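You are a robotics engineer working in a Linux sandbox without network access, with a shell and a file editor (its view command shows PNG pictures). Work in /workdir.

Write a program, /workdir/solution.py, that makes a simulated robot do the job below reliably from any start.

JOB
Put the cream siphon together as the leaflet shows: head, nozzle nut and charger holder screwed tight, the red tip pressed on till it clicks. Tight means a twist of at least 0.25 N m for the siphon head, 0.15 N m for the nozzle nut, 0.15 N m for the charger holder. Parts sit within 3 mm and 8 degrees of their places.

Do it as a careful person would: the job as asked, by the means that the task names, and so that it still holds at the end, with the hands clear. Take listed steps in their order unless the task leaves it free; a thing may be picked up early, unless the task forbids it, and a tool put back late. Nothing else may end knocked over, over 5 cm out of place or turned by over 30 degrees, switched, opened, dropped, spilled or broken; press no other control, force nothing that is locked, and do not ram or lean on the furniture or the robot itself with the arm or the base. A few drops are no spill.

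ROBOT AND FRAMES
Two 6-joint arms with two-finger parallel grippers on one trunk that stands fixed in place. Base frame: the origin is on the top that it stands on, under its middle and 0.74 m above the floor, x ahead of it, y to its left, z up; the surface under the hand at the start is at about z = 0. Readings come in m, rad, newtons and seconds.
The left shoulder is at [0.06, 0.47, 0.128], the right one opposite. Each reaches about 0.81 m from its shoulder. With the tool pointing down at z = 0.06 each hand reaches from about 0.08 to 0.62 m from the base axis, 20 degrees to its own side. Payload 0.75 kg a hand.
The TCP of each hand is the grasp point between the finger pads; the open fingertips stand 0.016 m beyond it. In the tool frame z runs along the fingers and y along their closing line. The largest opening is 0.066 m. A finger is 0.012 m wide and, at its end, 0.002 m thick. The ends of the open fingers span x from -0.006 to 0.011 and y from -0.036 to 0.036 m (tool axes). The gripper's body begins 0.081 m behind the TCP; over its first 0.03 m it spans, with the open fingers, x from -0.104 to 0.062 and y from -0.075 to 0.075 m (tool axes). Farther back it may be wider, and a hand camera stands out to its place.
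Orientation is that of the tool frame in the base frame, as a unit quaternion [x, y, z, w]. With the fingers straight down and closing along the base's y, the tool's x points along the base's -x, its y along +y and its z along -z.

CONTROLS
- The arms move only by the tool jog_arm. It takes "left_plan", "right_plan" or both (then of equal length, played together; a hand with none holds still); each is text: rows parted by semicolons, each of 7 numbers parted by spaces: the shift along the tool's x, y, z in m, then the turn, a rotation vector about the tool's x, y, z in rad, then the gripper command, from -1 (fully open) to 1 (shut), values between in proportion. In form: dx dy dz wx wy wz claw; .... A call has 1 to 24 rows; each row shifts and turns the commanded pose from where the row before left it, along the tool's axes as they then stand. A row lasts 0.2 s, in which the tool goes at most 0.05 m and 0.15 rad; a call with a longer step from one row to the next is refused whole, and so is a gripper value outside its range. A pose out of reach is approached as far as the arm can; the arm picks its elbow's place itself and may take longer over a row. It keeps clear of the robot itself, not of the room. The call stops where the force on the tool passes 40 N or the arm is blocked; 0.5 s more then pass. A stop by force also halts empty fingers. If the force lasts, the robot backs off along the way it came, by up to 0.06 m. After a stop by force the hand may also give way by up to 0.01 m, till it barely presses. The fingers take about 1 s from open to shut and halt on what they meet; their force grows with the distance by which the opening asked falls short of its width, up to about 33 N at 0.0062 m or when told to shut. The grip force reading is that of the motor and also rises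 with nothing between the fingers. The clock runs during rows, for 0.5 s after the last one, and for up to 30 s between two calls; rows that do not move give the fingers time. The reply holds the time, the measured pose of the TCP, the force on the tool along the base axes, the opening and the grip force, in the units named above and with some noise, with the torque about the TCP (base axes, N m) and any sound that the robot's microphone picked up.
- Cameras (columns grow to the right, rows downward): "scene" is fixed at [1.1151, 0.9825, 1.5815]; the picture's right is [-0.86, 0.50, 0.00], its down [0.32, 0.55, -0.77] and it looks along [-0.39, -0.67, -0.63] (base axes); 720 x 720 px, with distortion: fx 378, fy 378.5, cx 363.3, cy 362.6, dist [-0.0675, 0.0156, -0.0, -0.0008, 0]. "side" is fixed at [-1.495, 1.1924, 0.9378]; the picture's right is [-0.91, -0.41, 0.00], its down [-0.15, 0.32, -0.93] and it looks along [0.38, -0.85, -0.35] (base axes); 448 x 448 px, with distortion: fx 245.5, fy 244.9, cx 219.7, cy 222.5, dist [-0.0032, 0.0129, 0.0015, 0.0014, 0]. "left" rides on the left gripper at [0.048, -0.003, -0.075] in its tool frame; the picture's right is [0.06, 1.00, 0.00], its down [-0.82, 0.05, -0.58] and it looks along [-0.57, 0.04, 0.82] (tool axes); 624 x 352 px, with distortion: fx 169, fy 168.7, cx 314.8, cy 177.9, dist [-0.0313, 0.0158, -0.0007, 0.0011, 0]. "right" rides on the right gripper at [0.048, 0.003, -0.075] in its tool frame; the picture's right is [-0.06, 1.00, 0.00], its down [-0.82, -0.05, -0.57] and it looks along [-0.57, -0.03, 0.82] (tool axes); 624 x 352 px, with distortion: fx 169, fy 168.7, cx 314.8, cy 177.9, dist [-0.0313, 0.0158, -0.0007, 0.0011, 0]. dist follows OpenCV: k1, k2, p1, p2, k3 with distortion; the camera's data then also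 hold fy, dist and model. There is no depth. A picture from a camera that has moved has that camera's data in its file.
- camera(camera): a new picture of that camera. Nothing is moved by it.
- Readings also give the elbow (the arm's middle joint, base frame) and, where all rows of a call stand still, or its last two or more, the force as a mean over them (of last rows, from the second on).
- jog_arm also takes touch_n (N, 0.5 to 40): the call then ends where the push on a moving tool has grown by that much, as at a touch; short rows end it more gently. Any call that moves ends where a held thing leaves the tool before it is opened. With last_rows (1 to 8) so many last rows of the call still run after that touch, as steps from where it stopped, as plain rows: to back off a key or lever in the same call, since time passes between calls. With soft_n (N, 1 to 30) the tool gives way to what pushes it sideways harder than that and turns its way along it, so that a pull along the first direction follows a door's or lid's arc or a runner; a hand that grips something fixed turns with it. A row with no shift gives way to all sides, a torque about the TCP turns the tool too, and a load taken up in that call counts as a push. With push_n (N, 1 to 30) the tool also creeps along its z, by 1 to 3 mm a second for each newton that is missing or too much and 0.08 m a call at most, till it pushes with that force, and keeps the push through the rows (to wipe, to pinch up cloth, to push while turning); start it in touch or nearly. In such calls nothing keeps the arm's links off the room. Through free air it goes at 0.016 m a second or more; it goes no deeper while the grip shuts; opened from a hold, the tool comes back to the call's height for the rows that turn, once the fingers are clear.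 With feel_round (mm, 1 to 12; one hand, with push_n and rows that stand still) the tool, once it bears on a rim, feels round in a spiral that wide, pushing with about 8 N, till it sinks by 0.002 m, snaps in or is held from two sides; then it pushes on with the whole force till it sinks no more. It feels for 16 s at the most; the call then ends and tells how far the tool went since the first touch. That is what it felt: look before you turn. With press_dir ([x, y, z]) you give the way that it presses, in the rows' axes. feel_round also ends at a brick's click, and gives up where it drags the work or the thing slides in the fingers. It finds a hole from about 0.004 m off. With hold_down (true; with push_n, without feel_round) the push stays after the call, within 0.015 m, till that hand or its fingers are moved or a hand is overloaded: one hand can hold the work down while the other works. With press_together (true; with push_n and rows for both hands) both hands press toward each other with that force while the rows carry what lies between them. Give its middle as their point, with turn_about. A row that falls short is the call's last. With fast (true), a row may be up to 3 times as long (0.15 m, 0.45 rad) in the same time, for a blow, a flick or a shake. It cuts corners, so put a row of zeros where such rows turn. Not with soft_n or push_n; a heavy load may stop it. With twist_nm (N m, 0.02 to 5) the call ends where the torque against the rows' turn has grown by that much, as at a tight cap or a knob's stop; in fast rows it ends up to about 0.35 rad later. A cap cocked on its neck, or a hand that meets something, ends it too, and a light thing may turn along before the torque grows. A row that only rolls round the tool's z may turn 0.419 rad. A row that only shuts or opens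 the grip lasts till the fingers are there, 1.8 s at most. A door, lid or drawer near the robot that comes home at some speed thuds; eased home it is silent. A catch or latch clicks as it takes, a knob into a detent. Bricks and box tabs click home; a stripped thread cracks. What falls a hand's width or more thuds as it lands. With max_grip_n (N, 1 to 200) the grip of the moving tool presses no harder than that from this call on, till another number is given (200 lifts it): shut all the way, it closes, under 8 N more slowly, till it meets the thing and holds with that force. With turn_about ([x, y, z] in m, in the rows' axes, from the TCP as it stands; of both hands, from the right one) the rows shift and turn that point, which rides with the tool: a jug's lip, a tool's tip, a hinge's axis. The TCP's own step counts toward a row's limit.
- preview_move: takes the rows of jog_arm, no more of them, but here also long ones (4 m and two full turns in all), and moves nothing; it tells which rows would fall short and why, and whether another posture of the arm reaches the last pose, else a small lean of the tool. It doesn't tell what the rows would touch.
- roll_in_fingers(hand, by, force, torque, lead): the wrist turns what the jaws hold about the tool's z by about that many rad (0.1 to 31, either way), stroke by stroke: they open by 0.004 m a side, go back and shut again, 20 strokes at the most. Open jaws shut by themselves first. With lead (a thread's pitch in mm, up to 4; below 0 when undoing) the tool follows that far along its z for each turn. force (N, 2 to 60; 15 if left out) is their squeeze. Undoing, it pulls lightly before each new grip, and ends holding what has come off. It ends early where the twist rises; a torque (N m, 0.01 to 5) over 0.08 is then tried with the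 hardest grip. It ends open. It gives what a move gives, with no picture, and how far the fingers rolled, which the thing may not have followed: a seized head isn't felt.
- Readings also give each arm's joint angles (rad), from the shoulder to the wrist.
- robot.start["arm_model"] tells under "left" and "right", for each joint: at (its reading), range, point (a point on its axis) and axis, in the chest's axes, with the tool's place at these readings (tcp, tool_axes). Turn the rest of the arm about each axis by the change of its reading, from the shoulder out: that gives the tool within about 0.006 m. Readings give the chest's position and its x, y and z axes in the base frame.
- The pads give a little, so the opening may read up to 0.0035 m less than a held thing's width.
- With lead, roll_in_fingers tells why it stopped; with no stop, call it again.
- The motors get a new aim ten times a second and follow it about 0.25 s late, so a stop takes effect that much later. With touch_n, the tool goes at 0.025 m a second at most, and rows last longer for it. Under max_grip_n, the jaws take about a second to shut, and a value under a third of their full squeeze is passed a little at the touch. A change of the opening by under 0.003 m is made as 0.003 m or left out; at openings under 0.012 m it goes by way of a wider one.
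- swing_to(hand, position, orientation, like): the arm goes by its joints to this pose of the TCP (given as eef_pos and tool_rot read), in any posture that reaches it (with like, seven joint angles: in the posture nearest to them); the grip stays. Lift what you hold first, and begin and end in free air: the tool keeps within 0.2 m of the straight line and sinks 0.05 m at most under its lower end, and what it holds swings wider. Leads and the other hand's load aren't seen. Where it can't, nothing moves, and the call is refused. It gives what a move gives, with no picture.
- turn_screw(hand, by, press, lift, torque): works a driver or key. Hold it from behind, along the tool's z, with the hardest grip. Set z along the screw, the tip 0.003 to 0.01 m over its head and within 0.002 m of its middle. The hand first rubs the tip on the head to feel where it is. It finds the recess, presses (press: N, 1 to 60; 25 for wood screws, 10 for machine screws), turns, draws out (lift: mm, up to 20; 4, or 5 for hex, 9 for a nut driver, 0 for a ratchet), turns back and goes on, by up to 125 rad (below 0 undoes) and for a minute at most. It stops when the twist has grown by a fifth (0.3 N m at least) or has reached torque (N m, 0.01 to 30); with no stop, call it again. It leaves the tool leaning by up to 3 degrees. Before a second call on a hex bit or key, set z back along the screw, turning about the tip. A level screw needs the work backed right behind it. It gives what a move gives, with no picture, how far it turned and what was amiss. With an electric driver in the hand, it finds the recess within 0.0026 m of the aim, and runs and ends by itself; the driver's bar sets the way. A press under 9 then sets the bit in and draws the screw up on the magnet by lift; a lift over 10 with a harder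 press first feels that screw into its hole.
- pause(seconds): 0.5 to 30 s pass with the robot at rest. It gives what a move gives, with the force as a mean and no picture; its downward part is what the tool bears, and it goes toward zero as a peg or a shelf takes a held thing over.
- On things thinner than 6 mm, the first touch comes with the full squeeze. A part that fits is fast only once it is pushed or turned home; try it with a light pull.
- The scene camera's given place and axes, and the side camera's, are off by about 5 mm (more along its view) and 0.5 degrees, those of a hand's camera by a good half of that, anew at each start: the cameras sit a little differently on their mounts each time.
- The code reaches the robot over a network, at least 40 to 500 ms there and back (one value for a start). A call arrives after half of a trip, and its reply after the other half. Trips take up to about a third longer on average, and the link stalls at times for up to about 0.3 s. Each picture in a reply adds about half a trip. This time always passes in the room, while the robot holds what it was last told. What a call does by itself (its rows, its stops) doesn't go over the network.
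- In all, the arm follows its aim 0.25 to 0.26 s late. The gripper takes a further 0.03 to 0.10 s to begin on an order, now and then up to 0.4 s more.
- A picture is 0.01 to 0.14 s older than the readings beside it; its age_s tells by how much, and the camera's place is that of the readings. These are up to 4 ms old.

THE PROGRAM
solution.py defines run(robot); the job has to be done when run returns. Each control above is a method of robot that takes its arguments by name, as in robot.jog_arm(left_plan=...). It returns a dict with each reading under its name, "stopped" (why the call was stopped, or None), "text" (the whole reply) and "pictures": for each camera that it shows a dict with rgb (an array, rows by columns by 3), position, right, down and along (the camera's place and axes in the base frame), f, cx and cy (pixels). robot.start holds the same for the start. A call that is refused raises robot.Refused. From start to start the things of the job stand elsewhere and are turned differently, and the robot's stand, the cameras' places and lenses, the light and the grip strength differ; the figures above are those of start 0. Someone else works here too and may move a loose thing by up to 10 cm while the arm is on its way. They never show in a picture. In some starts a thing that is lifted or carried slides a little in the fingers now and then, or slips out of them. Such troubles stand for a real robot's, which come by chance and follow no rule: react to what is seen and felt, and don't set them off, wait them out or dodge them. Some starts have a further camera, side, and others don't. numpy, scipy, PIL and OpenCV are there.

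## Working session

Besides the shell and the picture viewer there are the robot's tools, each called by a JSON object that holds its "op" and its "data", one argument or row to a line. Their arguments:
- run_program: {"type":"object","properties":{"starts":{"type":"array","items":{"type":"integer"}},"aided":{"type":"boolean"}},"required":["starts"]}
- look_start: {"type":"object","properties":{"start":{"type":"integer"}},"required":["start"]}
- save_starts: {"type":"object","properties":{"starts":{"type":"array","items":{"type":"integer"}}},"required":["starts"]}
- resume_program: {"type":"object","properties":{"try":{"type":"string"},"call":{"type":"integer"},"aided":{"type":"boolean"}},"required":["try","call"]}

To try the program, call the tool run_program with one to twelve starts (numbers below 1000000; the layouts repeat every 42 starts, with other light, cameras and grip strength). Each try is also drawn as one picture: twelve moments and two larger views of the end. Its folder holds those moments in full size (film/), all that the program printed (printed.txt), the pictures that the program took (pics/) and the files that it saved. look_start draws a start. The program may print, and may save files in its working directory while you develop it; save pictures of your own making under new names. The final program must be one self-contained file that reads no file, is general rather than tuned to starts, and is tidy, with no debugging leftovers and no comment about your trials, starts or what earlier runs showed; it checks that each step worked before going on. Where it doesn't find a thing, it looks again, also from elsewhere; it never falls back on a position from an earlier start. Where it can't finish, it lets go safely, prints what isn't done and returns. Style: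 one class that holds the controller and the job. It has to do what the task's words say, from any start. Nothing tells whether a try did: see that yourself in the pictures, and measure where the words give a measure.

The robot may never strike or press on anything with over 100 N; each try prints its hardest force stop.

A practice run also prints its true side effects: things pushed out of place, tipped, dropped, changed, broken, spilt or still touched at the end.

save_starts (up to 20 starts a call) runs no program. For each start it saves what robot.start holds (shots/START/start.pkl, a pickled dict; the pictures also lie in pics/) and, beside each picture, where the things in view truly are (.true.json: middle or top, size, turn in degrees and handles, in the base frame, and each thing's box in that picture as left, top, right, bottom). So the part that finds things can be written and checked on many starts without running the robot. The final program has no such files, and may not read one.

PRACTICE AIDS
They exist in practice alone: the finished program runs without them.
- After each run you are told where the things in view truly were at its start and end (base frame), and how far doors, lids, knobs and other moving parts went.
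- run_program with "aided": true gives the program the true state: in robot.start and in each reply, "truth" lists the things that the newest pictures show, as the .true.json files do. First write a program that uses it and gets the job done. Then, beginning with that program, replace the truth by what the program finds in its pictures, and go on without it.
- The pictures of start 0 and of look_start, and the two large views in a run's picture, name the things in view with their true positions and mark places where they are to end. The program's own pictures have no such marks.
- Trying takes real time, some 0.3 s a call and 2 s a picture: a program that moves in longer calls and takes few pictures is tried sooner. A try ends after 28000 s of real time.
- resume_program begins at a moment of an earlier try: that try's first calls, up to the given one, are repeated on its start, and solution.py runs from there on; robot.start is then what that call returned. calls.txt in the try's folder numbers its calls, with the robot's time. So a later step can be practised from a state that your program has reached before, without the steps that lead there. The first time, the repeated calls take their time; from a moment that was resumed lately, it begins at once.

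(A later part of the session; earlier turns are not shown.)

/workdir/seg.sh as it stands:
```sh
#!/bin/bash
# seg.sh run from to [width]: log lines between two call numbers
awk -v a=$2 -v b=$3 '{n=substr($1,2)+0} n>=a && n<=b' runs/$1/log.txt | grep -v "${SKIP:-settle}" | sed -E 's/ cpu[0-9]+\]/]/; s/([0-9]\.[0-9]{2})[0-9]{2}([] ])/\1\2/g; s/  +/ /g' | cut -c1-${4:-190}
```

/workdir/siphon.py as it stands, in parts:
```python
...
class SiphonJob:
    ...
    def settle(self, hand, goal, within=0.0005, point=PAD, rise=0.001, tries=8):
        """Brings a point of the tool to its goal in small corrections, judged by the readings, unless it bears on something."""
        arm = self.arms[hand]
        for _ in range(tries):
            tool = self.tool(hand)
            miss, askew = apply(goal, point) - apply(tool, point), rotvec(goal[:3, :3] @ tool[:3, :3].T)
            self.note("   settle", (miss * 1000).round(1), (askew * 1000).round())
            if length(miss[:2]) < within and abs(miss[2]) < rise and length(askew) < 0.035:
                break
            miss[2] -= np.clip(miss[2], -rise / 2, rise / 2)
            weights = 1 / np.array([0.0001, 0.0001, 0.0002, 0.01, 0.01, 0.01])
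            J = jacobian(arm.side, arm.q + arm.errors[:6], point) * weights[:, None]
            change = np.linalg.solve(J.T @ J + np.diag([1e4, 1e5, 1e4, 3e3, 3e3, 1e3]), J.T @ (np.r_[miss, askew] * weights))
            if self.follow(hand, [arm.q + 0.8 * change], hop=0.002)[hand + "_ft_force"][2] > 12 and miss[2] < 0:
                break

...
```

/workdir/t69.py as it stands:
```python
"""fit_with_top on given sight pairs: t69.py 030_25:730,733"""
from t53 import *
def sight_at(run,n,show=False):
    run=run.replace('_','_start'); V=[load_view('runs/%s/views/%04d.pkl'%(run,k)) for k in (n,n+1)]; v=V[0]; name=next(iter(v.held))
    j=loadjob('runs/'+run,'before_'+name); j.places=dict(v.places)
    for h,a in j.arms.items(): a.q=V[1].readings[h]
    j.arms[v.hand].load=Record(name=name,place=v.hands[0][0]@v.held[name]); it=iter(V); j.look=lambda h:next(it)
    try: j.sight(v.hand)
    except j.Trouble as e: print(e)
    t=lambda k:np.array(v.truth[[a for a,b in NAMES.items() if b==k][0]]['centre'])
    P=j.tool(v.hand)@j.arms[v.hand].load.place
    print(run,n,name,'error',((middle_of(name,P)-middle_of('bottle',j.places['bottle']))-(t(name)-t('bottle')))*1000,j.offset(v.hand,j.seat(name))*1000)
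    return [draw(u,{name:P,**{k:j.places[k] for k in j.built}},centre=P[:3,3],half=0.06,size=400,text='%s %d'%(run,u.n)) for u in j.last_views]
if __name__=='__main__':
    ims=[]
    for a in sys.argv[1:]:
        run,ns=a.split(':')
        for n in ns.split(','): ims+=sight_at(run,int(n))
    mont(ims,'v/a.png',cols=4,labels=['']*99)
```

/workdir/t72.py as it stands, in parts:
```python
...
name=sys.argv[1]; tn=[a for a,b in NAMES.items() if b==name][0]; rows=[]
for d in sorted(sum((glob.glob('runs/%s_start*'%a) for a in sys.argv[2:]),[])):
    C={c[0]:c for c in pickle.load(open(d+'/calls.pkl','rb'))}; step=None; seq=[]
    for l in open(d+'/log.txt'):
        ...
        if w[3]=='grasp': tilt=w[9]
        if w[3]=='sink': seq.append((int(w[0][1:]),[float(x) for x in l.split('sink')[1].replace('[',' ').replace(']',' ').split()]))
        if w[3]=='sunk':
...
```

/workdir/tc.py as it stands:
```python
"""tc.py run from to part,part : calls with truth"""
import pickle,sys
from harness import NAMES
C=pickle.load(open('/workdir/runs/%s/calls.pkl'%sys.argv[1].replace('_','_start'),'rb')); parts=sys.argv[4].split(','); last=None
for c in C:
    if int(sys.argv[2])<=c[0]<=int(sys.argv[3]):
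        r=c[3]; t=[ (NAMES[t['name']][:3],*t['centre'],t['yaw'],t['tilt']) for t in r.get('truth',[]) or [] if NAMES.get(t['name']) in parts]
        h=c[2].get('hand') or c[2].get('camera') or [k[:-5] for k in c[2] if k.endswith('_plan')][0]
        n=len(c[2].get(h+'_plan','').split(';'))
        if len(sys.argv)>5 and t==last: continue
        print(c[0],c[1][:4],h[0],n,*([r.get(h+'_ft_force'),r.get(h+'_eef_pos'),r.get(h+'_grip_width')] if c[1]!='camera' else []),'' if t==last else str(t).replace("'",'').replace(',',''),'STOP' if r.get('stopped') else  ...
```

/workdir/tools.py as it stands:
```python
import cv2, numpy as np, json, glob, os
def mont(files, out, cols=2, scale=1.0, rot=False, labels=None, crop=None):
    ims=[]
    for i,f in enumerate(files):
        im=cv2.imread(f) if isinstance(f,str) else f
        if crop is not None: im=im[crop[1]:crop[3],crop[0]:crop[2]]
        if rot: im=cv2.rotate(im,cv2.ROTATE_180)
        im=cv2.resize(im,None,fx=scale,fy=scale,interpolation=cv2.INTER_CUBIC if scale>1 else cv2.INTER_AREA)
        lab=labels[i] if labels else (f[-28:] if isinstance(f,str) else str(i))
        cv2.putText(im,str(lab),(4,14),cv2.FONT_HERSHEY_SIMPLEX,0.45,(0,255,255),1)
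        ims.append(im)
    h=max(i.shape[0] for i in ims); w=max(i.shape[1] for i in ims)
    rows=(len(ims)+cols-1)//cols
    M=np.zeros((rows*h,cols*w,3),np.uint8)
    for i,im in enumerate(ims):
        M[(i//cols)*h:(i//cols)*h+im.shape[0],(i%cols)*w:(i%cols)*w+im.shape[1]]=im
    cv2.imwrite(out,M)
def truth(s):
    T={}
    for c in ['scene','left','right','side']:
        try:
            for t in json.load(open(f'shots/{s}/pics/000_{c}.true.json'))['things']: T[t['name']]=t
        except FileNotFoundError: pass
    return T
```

```bash
cd /workdir && sed -i "s/replace(']',' ').split()\])/replace(']',' ').replace(',',' ').split()[:3]])/" t72.py && python t72.py gasket 022 024 026 028 030 | cut -c1-130
```

```text
0.0 028_start16 387 [0.7, 0.2] [0.0, 2.0] true depth 6 est 6.64 tilt 12 5 -0.04 [0.047, 0.047, 0.011]
1.0 024_start9 113 [-1.2, -0.2] [-1.0, 1.0] true depth 5 est 4.75 tilt 1 1 -0.04 [0.047, 0.047, 0.011]
1.0 030_start29 88 [-0.3, 0.1] [-1.0, 0.0] true depth 2 est 2.04 tilt 0 1 0.6 [0.047, 0.047, 0.011]
4.0 028_start22 123 [1.0, -2.1] [1.0, -3.0] true depth 5 est 5.42 tilt 12 6 -0.04 [0.047, 0.047, 0.011]
5.0 028_start16 318 [0.1, 0.3] [-2.0, 1.0] true depth 5 est 4.746 tilt 12 8 -0.04 [0.047, 0.047, 0.011]
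6.0 024_start15 129 [0.3, -0.0] [0.0, -1.0] true depth 7 est 6.004 tilt 1 0 -0.2 [0.047, 0.047, 0.011]
8.0 030_start27 118 [0.6, 1.2] [0.0, 1.0] true depth 5 est 5.125 tilt 1 1 -0.04 [0.047, 0.047, 0.011]
10.0 024_start12 119 [0.1, 0.8] [0.0, 1.0] true depth 4 est 3.166 tilt 0 1 -0.04 [0.047, 0.047, 0.011]
10.0 024_start7 125 [0.1, -0.9] [0.0, -1.0] true depth 2 est 2.232 tilt 0 1 0.44 [0.047, 0.047, 0.011]
14.0 024_start11 129 [-1.2, -0.5] [-1.0, -1.0] true depth 2 est 1.2 tilt 1 1 0.28 [0.047, 0.047, 0.011]
15.0 022_start4 172 [-0.6, 0.0] [0.0, 0.0] true depth 2 est 1.501 tilt 0 1 0.44 [0.047, 0.047, 0.011]
15.0 022_start4 191 [0.6, -0.9] [0.0, -1.0] true depth 2 est 1.05 tilt 0 0 0.44 [0.047, 0.047, 0.011]
15.0 024_start11 113 [-1.5, -0.7] [-1.0, -1.0] true depth -1 est -2.729 tilt 1 1 0.28 [0.047, 0.047, 0.011]
16.0 022_start4 150 [0.2, 0.3] [-1.0, 1.0] true depth 2 est 1.016 tilt 0 0 0.44 [0.047, 0.047, 0.011]
17.0 028_start17 184 [-0.5, 0.4] [0.0, 2.0] true depth 5 est 4.599 tilt 12 9 -0.04 [0.047, 0.047, 0.011]
17.0 030_start20 120 [0.8, 0.1] [0.0, -1.0] true depth 5 est 4.018 tilt 1 1 0.28 [0.047, 0.047, 0.011]
17.0 030_start25 115 [-0.4, 0.8] [-1.0, 0.0] true depth 1 est 0.3727 tilt 2 1 -0.04 [0.047, 0.047, 0.011]
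17.0 030_start25 128 [-0.5, 0.7] [-1.0, 0.0] true depth 1 est 0.88 tilt 1 2 -0.04 [0.047, 0.047, 0.011]
17.0 030_start25 134 [0.1, -1.1] [1.0, 1.0] true depth 2 est 1.411 tilt 2 2 -0.04 [0.047, 0.047, 0.011]
17.0 030_start25 144 [0.5, 0.0] [0.0, 1.0] true depth 2 est 1.023 tilt 2 1 -0.04 [0.047, 0.047, 0.011]
18.0 022_start4 137 [-0.1, 0.0] [-1.0, 1.0] true depth 2 est 1.679 tilt 0 0 0.44 [0.047, 0.047, 0.011]
18.0 028_start16 197 [-0.1, -0.0] [0.0, 2.0] true depth 5 est 5.238 tilt 11 6 -0.04 [0.047, 0.047, 0.011]
19.0 022_start4 120 [-0.0, -0.8] [0.0, 0.0] true depth 2 est 1.334 tilt 0 0 0.44 [0.047, 0.047, 0.011]
19.0 030_start26 119 [-0.4, -0.2] [0.0, 0.0] true depth 5 est 5.61 tilt 1 2 -0.04 [0.047, 0.047, 0.011]
21.0 022_start2 114 [-0.0, 0.4] [1.0, 0.0] true depth 6 est 5.368 tilt 1 1 -0.04 [0.047, 0.047, 0.011]
23.0 028_start23 196 [-1.0, -0.8] [-1.0, 1.0] true depth 5 est 4.861 tilt 12 9 -0.04 [0.047, 0.047, 0.011]
25.0 028_start17 619 [-0.6, 0.0] [1.0, 1.0] true depth 5 est 4.989 tilt 14 7 -0.04 [0.047, 0.047, 0.011]
25.0 028_start21 125 [0.4, 0.0] [-1.0, 0.0] true depth 4 est 4.168 tilt 12 7 -0.04 [0.047, 0.047, 0.011]
26.0 028_start16 126 [0.4, 1.5] [-1.0, 1.0] true depth 3 est 2.735 tilt 12 7 0.6 [0.047, 0.047, 0.011]
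27.0 030_start23 348 [-1.1, -0.3] [-1.0, 0.0] true depth 2 est 1.913 tilt 0 0 -0.04 [0.047, 0.047, 0.011]
27.0 030_start30 326 [-0.7, 0.3] [0.0, 0.0] true depth 7 est 6.171 tilt 0 0 0.44 [0.047, 0.047, 0.011]
28.0 028_start23 458 [-1.2, 0.3] [-2.0, 1.0] true depth 5 est 4.706 tilt 12 7 -0.04 [0.047, 0.047, 0.011]
28.0 030_start23 342 [0.1, 1.0] [0.0, 1.0] true depth 2 est 1.527 tilt 1 1 -0.04 [0.047, 0.047, 0.011]
28.0 030_start25 193 [-0.5, -0.8] [1.0, -1.0] true depth 3 est 2.073 tilt 1 2 -0.04 [0.047, 0.047, 0.011]
31.0 024_start14 115 [-0.2, 0.5] [-1.0, 0.0] true depth 2 est 1.702 tilt 0 2 0.44 [0.047, 0.047, 0.011]
31.0 028_start17 363 [-0.8, 0.0] [-2.0, 1.0] true depth 5 est 4.699 tilt 12 9 -0.04 [0.047, 0.047, 0.011]
34.0 028_start11 189 [-0.4, -0.0] [-1.0, 1.0] true depth 4 est 5.405 tilt 13 5 -0.04 [0.047, 0.047, 0.011]
34.0 028_start13 436 [-0.2, -0.0] [-1.0, -1.0] true depth 5 est 4.774 tilt 12 9 -0.04 [0.047, 0.047, 0.011]
35.0 022_start3 133 [0.3, -0.1] [0.0, 0.0] true depth 6 est 4.876 tilt 1 1 -0.04 [0.047, 0.047, 0.011]
35.0 030_start23 227 [0.9, 0.9] [0.0, 2.0] true depth 2 est 2.154 tilt 0 1 0.44 [0.047, 0.047, 0.011]
37.0 028_start13 303 [0.4, 0.3] [-1.0, -1.0] true depth 5 est 4.57 tilt 11 8 -0.04 [0.047, 0.047, 0.011]
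39.0 022_start4 264 [-0.1, 0.4] [0.0, 1.0] true depth 5 est 4.603 tilt 0 0 0.28 [0.047, 0.047, 0.011]
39.0 028_start13 371 [0.1, 0.4] [-2.0, 1.0] true depth 5 est 4.427 tilt 12 8 -0.04 [0.047, 0.047, 0.011]
40.0 030_start28 115 [0.1, 0.8] [0.0, 1.0] true depth 5 est 4.965 tilt 0 0 0.44 [0.047, 0.047, 0.011]
40.0 030_start32 114 [0.6, -0.0] [0.0, 1.0] true depth 3 est 4.446 tilt 2 2 -0.04 [0.047, 0.047, 0.011]
41.0 028_start17 116 [0.5, -0.7] [3.0, 1.0] true depth 5 est 4.926 tilt 11 8 0.28 [0.047, 0.047, 0.011]
43.0 028_start11 118 [-0.2, 0.2] [-2.0, 0.0] true depth 4 est 4.062 tilt 12 8 0.44 [0.047, 0.047, 0.011]
44.0 028_start23 116 [-0.2, 0.1] [2.0, 0.0] true depth 4 est 4.136 tilt 12 8 0.44 [0.047, 0.047, 0.011]
47.0 028_start23 647 [0.4, -0.8] [2.0, 1.0] true depth 5 est 4.719 tilt 12 9 -0.04 [0.047, 0.047, 0.011]
48.0 030_start23 157 [0.0, -0.3] [0.0, 1.0] true depth 1 est 1.322 tilt 1 1 0.44 [0.047, 0.047, 0.011]
48.0 030_start23 175 [-0.4, -0.2] [-1.0, 0.0] true depth 1 est 1.088 tilt 1 1 0.44 [0.047, 0.047, 0.011]
49.0 030_start23 141 [1.2, 0.2] [1.0, 1.0] true depth 1 est 1.078 tilt 0 1 0.44 [0.047, 0.047, 0.011]
49.0 030_start30 219 [-0.4, 0.9] [0.0, 0.0] true depth -0 est -0.2438 tilt 0 1 0.44 [0.047, 0.047, 0.011]
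49.0 030_start30 235 [0.1, -0.4] [0.0, -1.0] true depth -0 est -0.07125 tilt 1 1 0.44 [0.047, 0.047, 0.011]
49.0 030_start30 251 [-0.2, 0.5] [0.0, 1.0] true depth -0 est -0.5363 tilt 1 1 0.44 [0.047, 0.047, 0.011]
49.0 030_start30 272 [0.0, 0.6] [1.0, -1.0] true depth -0 est -0.8348 tilt 1 1 0.44 [0.047, 0.047, 0.011]
50.0 030_start23 119 [0.1, 1.0] [0.0, 1.0] true depth 1 est 1.315 tilt 0 1 0.44 [0.047, 0.047, 0.011]
52.0 028_start17 427 [0.3, 0.2] [1.0, 2.0] true depth 5 est 4.599 tilt 14 9 -0.04 [0.047, 0.047, 0.011]
52.0 028_start23 571 [0.3, 0.0] [3.0, 1.0] true depth 4 est 5.042 tilt 16 11 -0.04 [0.047, 0.047, 0.011]
54.0 024_start5 132 [-0.8, 0.4] [0.0, 0.0] true depth 4 est 3.537 tilt 5 5 -0.04 [0.047, 0.047, 0.011]
55.0 024_start13 192 [-0.1, 0.2] [0.0, 1.0] true depth 6 est 5.111 tilt 1 1 -0.04 [0.047, 0.047, 0.011]
57.0 030_start31 202 [-1.1, -0.3] [-1.0, -1.0] true depth 3 est 2.432 tilt 1 1 -0.04 [0.047, 0.047, 0.011]
57.0 030_start33 123 [0.3, 0.3] [1.0, 1.0] true depth 5 est 4.1 tilt 1 1 -0.04 [0.047, 0.047, 0.011]
59.0 028_start24 186 [-0.2, -0.9] [0.0, -2.0] true depth 5 est 6.042 tilt 12 5 -0.04 [0.047, 0.047, 0.011]
60.0 024_start1 121 [-0.5, -0.4] [-1.0, 0.0] true depth 4 est 3.791 tilt 1 1 0.44 [0.047, 0.047, 0.011]
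60.0 030_start17 119 [-0.6, -0.2] [0.0, -1.0] true depth 6 est 4.563 tilt 2 2 0.28 [0.047, 0.047, 0.011]
62.0 022_start1 116 [-2.2, -1.1] [-2.0, 1.0] true depth -1 est -1.467 tilt 1 1 0.44 [0.047, 0.047, 0.011]
62.0 022_start1 142 [-1.0, 0.9] [0.0, 1.0] true depth 5 est 4.65 tilt 1 1 0.44 [0.047, 0.047, 0.011]
63.0 028_start23 387 [-0.3, -0.5] [2.0, 1.0] true depth 5 est 4.549 tilt 12 8 -0.04 [0.047, 0.047, 0.011]
64.0 028_start17 300 [-0.8, 0.6] [1.0, 2.0] true depth 5 est 4.788 tilt 11 8 -0.04 [0.047, 0.047, 0.011]
65.0 028_start18 111 [-0.3, -0.3] [-2.0, 0.0] true depth 6 est 5.793 tilt 11 7 -0.04 [0.047, 0.047, 0.011]
65.0 028_start19 127 [1.8, -1.1] [0.0, -1.0] true depth 1 est 0.8589 tilt 11 7 0.6 [0.047, 0.047, 0.011]
65.0 028_start19 137 [0.6, -0.2] [-2.0, 1.0] true depth 4 est 4.22 tilt 11 7 0.6 [0.047, 0.047, 0.011]
66.0 024_start6 140 [-0.7, 0.1] [-1.0, 0.0] true depth 5 est 4.832 tilt 1 1 -0.04 [0.047, 0.047, 0.011]
67.0 028_start24 117 [-0.6, -0.3] [-1.0, 1.0] true depth 4 est 3.405 tilt 12 8 0.44 [0.047, 0.047, 0.011]
71.0 024_start14 171 [0.8, -0.2] [1.0, 0.0] true depth 5 est 3.99 tilt 1 1 -0.04 [0.047, 0.047, 0.011]
71.0 028_start8 116 [-0.1, -0.0] [0.0, 1.0] true depth 4 est 4.546 tilt 11 7 -0.04 [0.047, 0.047, 0.011]
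74.0 028_start13 548 [-0.3, -0.0] [0.0, -2.0] true depth 5 est 4.325 tilt 12 7 -0.04 [0.047, 0.047, 0.011]
75.0 028_start13 120 [-0.2, 0.4] [-1.0, -2.0] true depth 5 est 4.538 tilt 11 8 -0.04 [0.047, 0.047, 0.011]
75.0 028_start23 312 [0.4, 0.8] [1.0, 2.0] true depth 5 est 4.517 tilt 13 8 -0.04 [0.047, 0.047, 0.011]
75.0 030_start31 135 [0.1, -0.1] [0.0, -2.0] true depth 3 est 4.933 tilt 0 5 -0.04 [0.047, 0.047, 0.011]
76.0 028_start13 191 [-0.0, -0.7] [0.0, -3.0] true depth 5 est 4.589 tilt 13 9 -0.04 [0.047, 0.047, 0.011]
80.0 024_start8 140 [0.3, -0.1] [-1.0, 0.0] true depth 5 est 4.799 tilt 3 1 -0.04 [0.047, 0.047, 0.011]
85.0 028_start17 545 [0.1, -0.5] [1.0, 0.0] true depth 5 est 5.473 tilt 13 7 -0.04 [0.047, 0.047, 0.011]
86.0 024_start10 118 [0.5, 0.3] [1.0, 0.0] true depth 6 est 5.291 tilt 1 1 0.44 [0.047, 0.047, 0.011]
```

```bash
cd /workdir && cat > t73.py <<'EOF'
from show import *
import sys
R={}
for d in sorted(sum((glob.glob('runs/%s_start*'%a) for a in sys.argv[1:]),[])):
    C={c[0]:c for c in pickle.load(open(d+'/calls.pkl','rb'))}; g=None
    for l in open(d+'/log.txt'):
        w=l.split()
        if len(w)>5 and w[3]=='grasp': g=(w[4],w[5])
        if len(w)>5 and w[3]=='settle': z=l.split('settle')[1].split(']')[0].split()[-1]
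        if len(w)>5 and w[3]=='width' and g and w[4]==g[0]:
            n=int(w[0][1:]); f=[C[k][3][g[1]+'_ft_force'][2] for k in (n-1,n)]; R.setdefault(g[0],[]).append(('%.0f/%.0f'%tuple(f))+('(%s:%d z%s w%s)'%(d[5:].replace('start',''),n,z,w[5]) if max(f)>7 else '')); g=None
for k,v in R.items(): print(k,*v)
EOF
python t73.py 024 028 030; SKIP="match" ./seg.sh 030_start33 296 353 150 | grep -v "fit pis" | head -70
```

```text
bottle 3/10(024_1:59 z0.7 w0.0474) 2/2 1/4 1/2 2/1 2/4 -1/-1 3/3 0/0 3/3 -3/0 2/-0 -0/6 -0/-1 3/8(028_13:61 z0. w0.0475) 1/0 -1/-0 4/1 -2/0 1/-0 -2/0 3/5 -0/0 3/5 1/-0 -0/0 3/2 2/1 2/2 2/1 1/11(030_27:61 z0.7 w0.0475) -3/2 1/4 -1/-1 2/3 0/-0
gasket 2/4 -1/-0 3/3 2/3 2/3 4/3 1/0 1/5 1/0 2/9(024_5:95 z0.6 w0.0076) 2/4 -4/0 -2/-0 4/4 1/3 2/2 2/1 0/-0 3/-0 2/2 3/1 1/1 2/-0 3/3 3/5 3/-0 2/6 -2/1 3/2 3/3 3/6 2/-0 2/2 2/8(028_18:92 z-0.1 w0.0077) 1/1 2/1 3/3 1/1 -0/-0 4/4 3/4 -2/0 3/2 2/0 2/5 -4/0 3/2 2/0 3/2 2/2 1/1 2/5 3/5 2/5 3/3 2/1 4/3 2/2 14/13(030_30:100 z-1.8 w0.0118) 15/15(030_30:126 z-1.1 w0.0148) 14/13(030_30:196 z-1.7 w0.0091) 13/6(030_30:308 z-1.3 w0.0087) 2/3 3/9(030_31:177 z0.8 w0.0084) 2/2 2/2
head 2/5 2/8(024_10:141 z0.2 w0.0595) 2/3 0/1 2/3 -2/-0 2/5 3/2 -3/-0 -1/-1 2/3 -1/0 2/1 2/6 2/4 -0/-0 3/9(028_21:149 z-0.2 w0.0588) 3/4 3/9(028_24:210 z-0.2 w0.0587) 2/1 2/3 0/0 3/2 2/6 -3/0 3/3 -4/-1 -1/1 3/4 2/0 2/4 0/2
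piston 2/3 0/0 2/1 0/-0 -3/1 3/3 3/2 3/2 -2/-0 2/4 1/4 3/2 -1/-0 4/3 0/-0 -1/-2 -2/-0 3/6 3/6 1/2 2/9(028_8:274 z-0.9 w0.0105) 4/9(030_17:270 z-0.8 w0.0108) 2/4 -2/-1 0/-0 -3/0 -3/0 1/1 1/0 3/2 3/4 1/2 3/2 1/1
nut 3/1 5/12(024_10:353 z0.1 w0.0218) 9/15(024_12:362 z-2.2 w0.0213) 1/0 4/7 16/15(024_5:561 z-1.3 w0.0218) -1/0 8/4(024_7:508 z-0.6 w0.0218) 2/2 3/2 3/4 2/2 5/5 0/3 3/2 1/1 3/6 3/3 2/4 3/3 -2/1 3/4 1/0 6/4 2/8(030_27:326 z0.8 w0.0219) -0/0 4/3 -2/-1 -0/0 0/0 3/2
charger 1/2 -0/0 3/2 -2/0 2/1 -2/0 3/1 2/1 1/-0 3/5 4/5 -2/0 0/1 -2/0 4/2 2/5 2/4 -0/1 -2/0 -0/0 1/2 -1/0 -2/-1 3/4 2/1 2/3 1/2 -1/0 -1/-0
holder 2/6 2/2 2/5 2/3 -2/0 -3/0 16/12(024_6:733 z-1.5 w0.0264) 2/4 28/23(024_9:505 z-2. w0.0269) 1/0 2/6 2/2 -2/-0 -0/0 2/3 -1/0 14/5(028_24:756 z-1.3 w0.0251) 2/1 4/5 -1/-1 0/-1 1/1 2/2 0/2 0/0 -0/2 2/1 2/1 1/4 2/2 2/2
tip 3/6 2/0 17/10(024_12:720 z-2.8 w0.0154) 14/9(024_14:738 z-1. w0.0152) 3/9(024_15:726 z0.7 w0.0155) 2/2 2/4 1/3 2/2 -2/0 3/2 -2/0 14/17(028_18:837 z-4.6 w0.015) 3/7 4/1 0/0 -0/1 15/14(028_24:892 z-2. w0.0154) 2/2 3/1 3/2 1/2 1/0 18/10(030_25:722 z-3. w0.0154) -2/1 2/4 3/3 2/5 0/0 4/6 1/4 1/2 -2/3 -1/0
[296 456s] grasp piston left cost 1.911 tilt 0.46 [ 1.25 0.06 2.13 -0.17 1.36 2.83] 0.0278
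[300 463s] settle [ 0.4 1.3 -3.7] [-5. -5. -2.]
[301 464s] settle [ 0.1 -0.1 -1.3] [-3. -4. -1.]
[303 466s] settle [0.7 0.4 0.5] [-7. 1. -2.]
[304 467s] width piston 0.0104
[305 468s] bring 1.146 [1.29 0.42 0.99 0.01 1.26 0.08]
[312 483s] offset [-0.76 3.24 26.68] [-0.00 -0.00]
[313 486s] settle [ 0.4 -1.7 4.2] [-16. -6. -0.]
[314 487s] settle [-0.9 -0.2 1. ] [-7. -3. -1.]
[314 487s] lowered 10 [ 0.19 -0.86 8.95]
[316 487s] offset [ 0.50 -0.6 9.39] [ 0.002 -0.00]
[317 489s] settle [-1.5 1.6 -4.1] [7. 3. 0.]
[318 490s] settle [ 1. 0.5 -0.6] [-2. 0. -0.]
[319 491s] settle [ 1.5 -0.5 0.7] [-7. -1. 0.]
[320 492s] settle [ 0.6 -0.9 0.7] [-7. -2. 1.]
[321 493s] settle [ 0.1 -0.6 0.5] [-5. -1. 1.]
[322 494s] settle [-0.4 0.8 2.9] [ 1. -1. -3.]
[323 494s] settle [-0.6 0.6 -2.5] [ 2. -0. -4.]
[324 495s] settle [ 0.5 -0. -1.4] [-1. -1. 5.]
[325 496s] lowered 3.5 [ 1.49 -0.50 -0.26]
[327 496s] offset [ 1.75 -0.87 -0.57] [-0.00 -0.00]
[327 496s] settle [-0.9 -1.8 4.1] [-8. 2. -0.]
[328 498s] settle [-0.4 0.7 -4.2] [ 8. 2. -0.]
[329 499s] settle [ 0.2 -1.1 2. ] [-2. -1. -0.]
[330 500s] settle [ 0.2 -0.6 1.8] [-0. -0. 0.]
[331 501s] settle [ 0.5 0.4 -0.6] [ 5. -1. 0.]
[332 502s] settle [-0.3 0.3 -0.6] [4. 3. 0.]
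[333 503s] settle [-0.1 0.3 -0.6] [5. 1. 0.]
[333 503s] lowered 3.5 [-0.31 -0.11 4.10]
[335 503s] offset [-2.21 -0.83 2.55] [-0.00 0.00]
[335 503s] settle [-0.8 2.2 0.9] [ 6. 1. -0.]
[336 505s] settle [-0.5 1.3 -1.6] [ 5. -0. -1.]
[337 506s] settle [-0.2 0. -1. ] [-1. -2. -1.]
[337 506s] lowered 3.5 [-0.02 -0.24 4.45]
[339 506s] offset [1.83 0.39 6.46] [0.00 0.00]
[339 506s] settle [ 0.4 -1.8 -3. ] [ 2. -1. -0.]
[340 508s] settle [ 0.3 -1.4 -1.6] [ 6. -1. -0.]
[341 509s] settle [-0.3 -1.1 -1.8] [ 7. 2. -0.]
[342 510s] settle [-0.1 0.2 -1.5] [12. 4. 1.]
[343 511s] settle [ 0.2 -0.1 0.4] [ 9. 2. -0.]
[343 511s] lowered 3.5 [0.14 0.23 3.14]
[345 511s] offset [-1.81 -0.43 1.59] [-0.00 0.00]
[345 511s] settle [-0.4 1.8 1.9] [9. 6. 0.]
[346 513s] settle [ 0.2 1.8 -0.4] [11. 1. 0.]
[347 514s] settle [ 0.9 0.7 -1.4] [ 6. -0. 1.]
[348 515s] settle [-0.9 0.3 -1.1] [6. 1. 0.]
[349 516s] settle [-0. -0. -0.9] [2. 6. 2.]
[349 516s] lowered 3.5 [ 0.03 -0.02 4.42]
[351 516s] offset [1.76 0.25 6.28] [-0.00 0.00]
[351 516s] settle [ 0.3 -1.8 -2.8] [2. 8. 0.]
[352 518s] settle [ 0.2 -0.8 0.9] [ 3. 3. -7.]
[352 518s] lowered 3.5 [0.81 0.15 2.64]
[352 518s] TROUBLE the piston does not come in line with its seat
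```

```bash
cd /workdir && ./seg.sh 030_start33 310 353 170 | grep "fit pis"; python t69.py 030_33:334,338,344,350
```

```text
[312 483s] fit piston 0.69 [-0.08 1.06 0.89] top 0.60 [ 1.17 0.31 -1.27] eye [ 1.72 0.518 -0.67] tint 0.59 
[316 487s] fit piston 0.61 [-0.06 0.13 0.46] top 0.605 [ 0.03 -0.07 -0.01] eye [ 1.92 0.38 -0.63] tint 0.50 
[327 496s] fit piston 0.63 [ 0.19 0.21 -0.18] top 0.61 [ 0.18 -0.04 0.10] eye [ 2.26 0.32 -0.37] tint 0.57 
[335 503s] fit piston 0.60 [ 0.53 -1.38 -0.99] top 0.61 [-0.32 0.37 0.62] eye [2.44 0.90 0.51] tint 0.48 
[339 506s] fit piston 0.62 [-0.52 1.56 1.26] top 0.61 [ 0.23 -0.45 -0.50] eye [ 1.97 0.34 -0.39] tint 0.542 
[345 511s] fit piston 0.67 [ 0.39 -1.45 -1.17] top 0.60 [-0.14 0.61 0.62] eye [3.48 1.245 1.14] tint 0.48 
[351 516s] fit piston 0.66 [-0.258 1.00 0.80] top 0.60 [ 0.10 -0.68 -0.96] eye [ 1.84 0.23 -0.80] tint 0.54 
fit piston 0.6092 [ 0.5388 -1.3875 -0.9945] top 0.6123 [-0.3254  0.3785  0.6266] eye [2.4441 0.9017 0.5175] tint 0.4851 
030_start33 334 piston error [ 0.7971 -2.1301 -1.4424] [-2.2114 -0.8336  2.5579]
fit piston 0.6492 [-0.3932  1.0815  0.8455] top 0.6068 [ 0.2782 -0.7047 -0.819 ] eye [ 1.838   0.029  -0.7918] tint 0.5276 
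030_start33 338 piston error [ 0.6927 -0.374   0.3638] [1.6308 0.3196 6.3638]
fit piston 0.6775 [ 0.3993 -1.4599 -1.1714] top 0.6037 [-0.1412  0.6131  0.6206] eye [3.4809 1.245  1.1445] tint 0.4886 
030_start33 344 piston error [ 1.3137 -1.7001 -1.4089] [-1.8128 -0.4304  1.5918]
fit piston 0.6653 [-0.258   1.0028  0.8048] top 0.6057 [ 0.1086 -0.6844 -0.9617] eye [ 1.8467  0.2324 -0.8042] tint 0.5443 
030_start33 350 piston error [ 0.6268 -0.21    0.2873] [1.7691 0.2599 6.2877]
```

View /workdir/v/a.png

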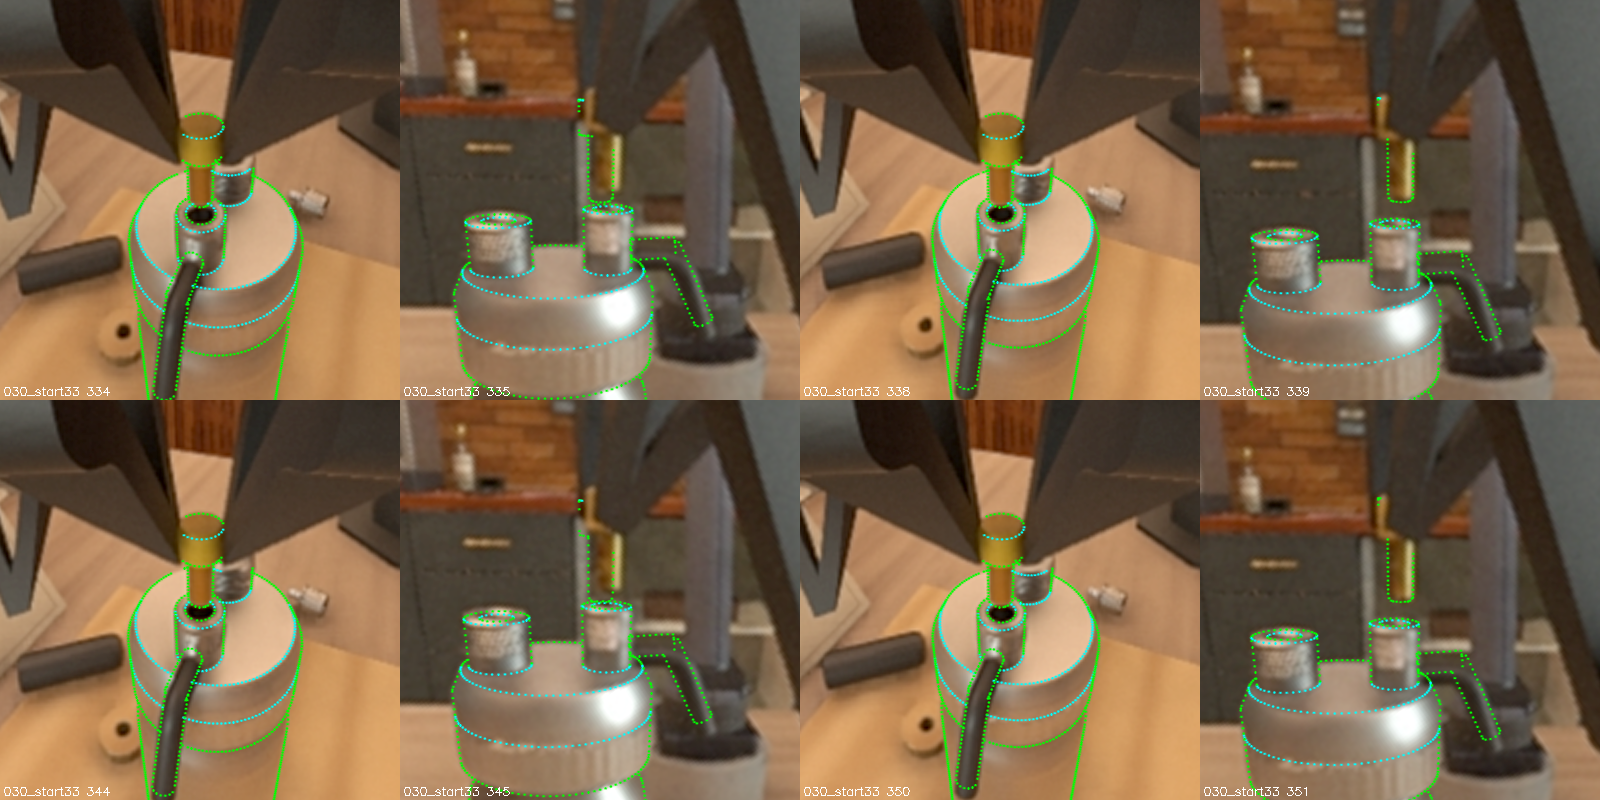

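```bash
cd /workdir && SKIP="settle\|match" ./seg.sh 030_start33 535 575 150 | tail -14; python tc.py 030_33 553 566 nut | cut -c1-150; SKIP="settle\|match" ./seg.sh 030_start33 825 880 150 | head -24; SKIP="settle\|match" ./seg.sh 030_start31 735 790 150 | head -14
```

```text
[536 804s] STOPPED jog_arm stopped in row 18 (right hand): the torque grew by the amount asked; the commanded pose is now the measured one
[536 804s] stroke 1.257 left 0 -0.11 0.07 [-0. 0. 0.02 0.03 0.01]
[538 806s] refit built 0.66 [ 0.56 1.91 -0.421 ] -0.003664
[540 807s] width nut 0.021
[550 817s] wrench 1.791 [0.13 0.16 0.13 0.21 0.15 0.19 0.27 0.23 0.22 0.2 ] -0.23 0.021 0.021
[552 818s] refit built 0.601 [-0.29 2.569 0.11] -0.07324
[554 820s] width nut 0.021
[557 823s] wrench 1.972 [0.21 0.3 0.33] -0.32 0.021 0.021
[561 830s] TROUBLE no free way for the left arm
[566 840s] crossed True 0.01457
[572 854s] refit built 0.62 [-1.99 -1.25 -0.50] -0.01584
553 jog_ r 1 [-0.2, -0.3, 0.6] [0.2167, -0.0682, 0.1985] 0.0342 [(nut 0.22 -0.071 0.192 -72.0 1)] 
554 jog_ r 1 [1.3, 1.6, 1.8] [0.2168, -0.0677, 0.1985] 0.021  
555 jog_ r 2 [0.1, -0.2, -0.8] [0.2166, -0.0677, 0.1985] 0.021 [(nut 0.22 -0.071 0.192 -74.0 1)] 
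556 jog_ r 2 [1.7, 2.4, 6.4] [0.2163, -0.0678, 0.1985] 0.021 [(nut 0.22 -0.071 0.192 -77.0 1)] 
557 jog_ r 2 [-0.3, -2.3, 1.4] [0.2162, -0.0678, 0.1984] 0.021 [(nut 0.22 -0.071 0.192 -80.0 1)] 
558 jog_ r 1 [-1.7, -3.9, -2.6] [0.2162, -0.0679, 0.1984] 0.033 [(nut 0.22 -0.071 0.192 -81.0 1)] 
559 jog_ r 8 [-3.3, -8.2, -4.6] [0.216, -0.0682, 0.2431] 0.033  
560 jog_ l 1 [-0.1, -1.6, 0.5] [0.2226, -0.0829, 0.1066] 0.0661 [(nut 0.219 -0.073 0.192 -81.0 0)] 
561 jog_ l 11 [0.9, -5.4, -4.2] [0.1922, -0.0301, 0.1126] 0.0661  
562 swin r 1 [-0.2, -1.8, 0.3] [0.2163, -0.0678, 0.2416] 0.033  
563 jog_ r 14 [4.0, 1.9, 3.6] [0.2414, -0.4138, 0.2768] 0.033  
564 swin l 1 [0.1, 0.3, 1.3] [0.1919, -0.0295, 0.1111] 0.0661  
565 jog_ l 13 [-0.5, -0.1, -4.4] [0.2283, 0.017, 0.1398] 0.0661  
566 swin l 1 [-0.4, 0.1, -3.9] [0.287, 0.0845, 0.162] 0.0661  
[825 1246s] grasp tip left cost 2.866 tilt 1.75 [ 1.34 0.6 1.24 0.24 1.42 -2.07] 0.0314
[830 1261s] refit tip 0.75 [ 0.85 -0.85 -0.88]
[833 1263s] refit tip 0.77 [-0.27 0.07 0.10]
[839 1270s] width tip 0.0148
[840 1272s] bring 1.577 [ 1.26 0.23 2.04 -0.05 -0.9 0.11]
[843 1281s] crossed True 0.01943
[844 1284s] TROUBLE the seat of the tip cannot be watched
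[847 1292s] crossed True 0.01893
[858 1315s] refit built 0.65 [ 0.70 0.42 -0.71] 0.0153
[863 1329s] refit built 0.64 [-0.18 -0.549 0.25] -0.02607
[867 1339s] grasp tip left cost 2.252 tilt 0.95 [0.99 0.74 1.1 0.13 1.83 0.25] 0.0314
[871 1348s] refit tip 0.81 [0.681 0.48 0.68]
[873 1350s] refit tip 0.87 [-0.67 0.25 -0.00]
[876 1354s] width tip 0.0151
[877 1356s] bring 1.323 [ 1.1 0.21 1.48 0.79 0.75 -0.96]
[738 1053s] fit holder 0.73 [ 0.77 -2.07 -2.77] top 0.68 [ 0.87 -2.035 -2.14] eye [ 0.29 -0.029 -0.52] tint 0.90 
[738 1053s] inspect holder 0.73 [-0.04 0.18 -0.62] 0.01452
[738 1053s] truth ('holder', [0.299, 0.104, 0.207], -98.0, 0, [0.171, 0.244]) ('bottle', [0.299, 0.12, 0.08], -136.0, 0, [0.01, 0.15])
[740 1060s] DONE holder ('holder', [0.299, 0.104, 0.207], -98.0, 0, [0.171, 0.244]) ('bottle', [0.299, 0.12, 0.08], -136.0, 0, [0.01, 0.15])
[740 1060s] CHECKPOINT before_tip 740
[745 1072s] grasp tip right cost 0.98 tilt 1.35 [ 0.93 -0.33 2.53 0.13 0.88 2.25] 0.0218
[749 1081s] refit tip 0.72 [ 0.04 0.013 -0.66]
[751 1082s] refit tip 0.77 [ 0.067 0.14 -0.37]
[753 1085s] width tip 0.015
[759 1095s] TROUBLE no hand can take the tip as it lies and bring it to its place
[765 1109s] refit built 0.67 [ 0.66 -0.88 -0.19] -0.001898
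[769 1118s] refit built 0.66 [-0.80 0.36 -0.46] 0.0208
[774 1131s] grasp tip left cost 3.45 tilt 1.75 [ 1.12 0.84 0.8 0.3 1.34 -0.83] 0.0314
[779 1143s] refit tip 0.84 [-0.67 -0.28 -0.51]
```

```bash
cd /workdir && sed -i "s/for run,n,g in ((.*$/for run,n,g in (('030_start33',844,839),):/" t53.py && python t53.py | tail -7
```

```text
 [ 0.      0.      0.      1.    ]] [-0.0047 -0.0313 -0.004 ]
030_start33 3 0.11 (0.15, 0.6) 0.025 None
030_start33 2 0.11 (0.15, 0.6) 0.025 None
030_start33 2 0.11 (0.15, 0.6) 0.025 (np.float64(0.14568707860678917), np.float64(0.34235692915962557), np.float64(0.9300503393569491))
030_start33 3 0.16 (0.15, 0.6) 0.025 None
030_start33 3 0.11 (0, 0.9) 0.025 None
030_start33 3 0.11 (0.15, 0.6) 0.015 None
```

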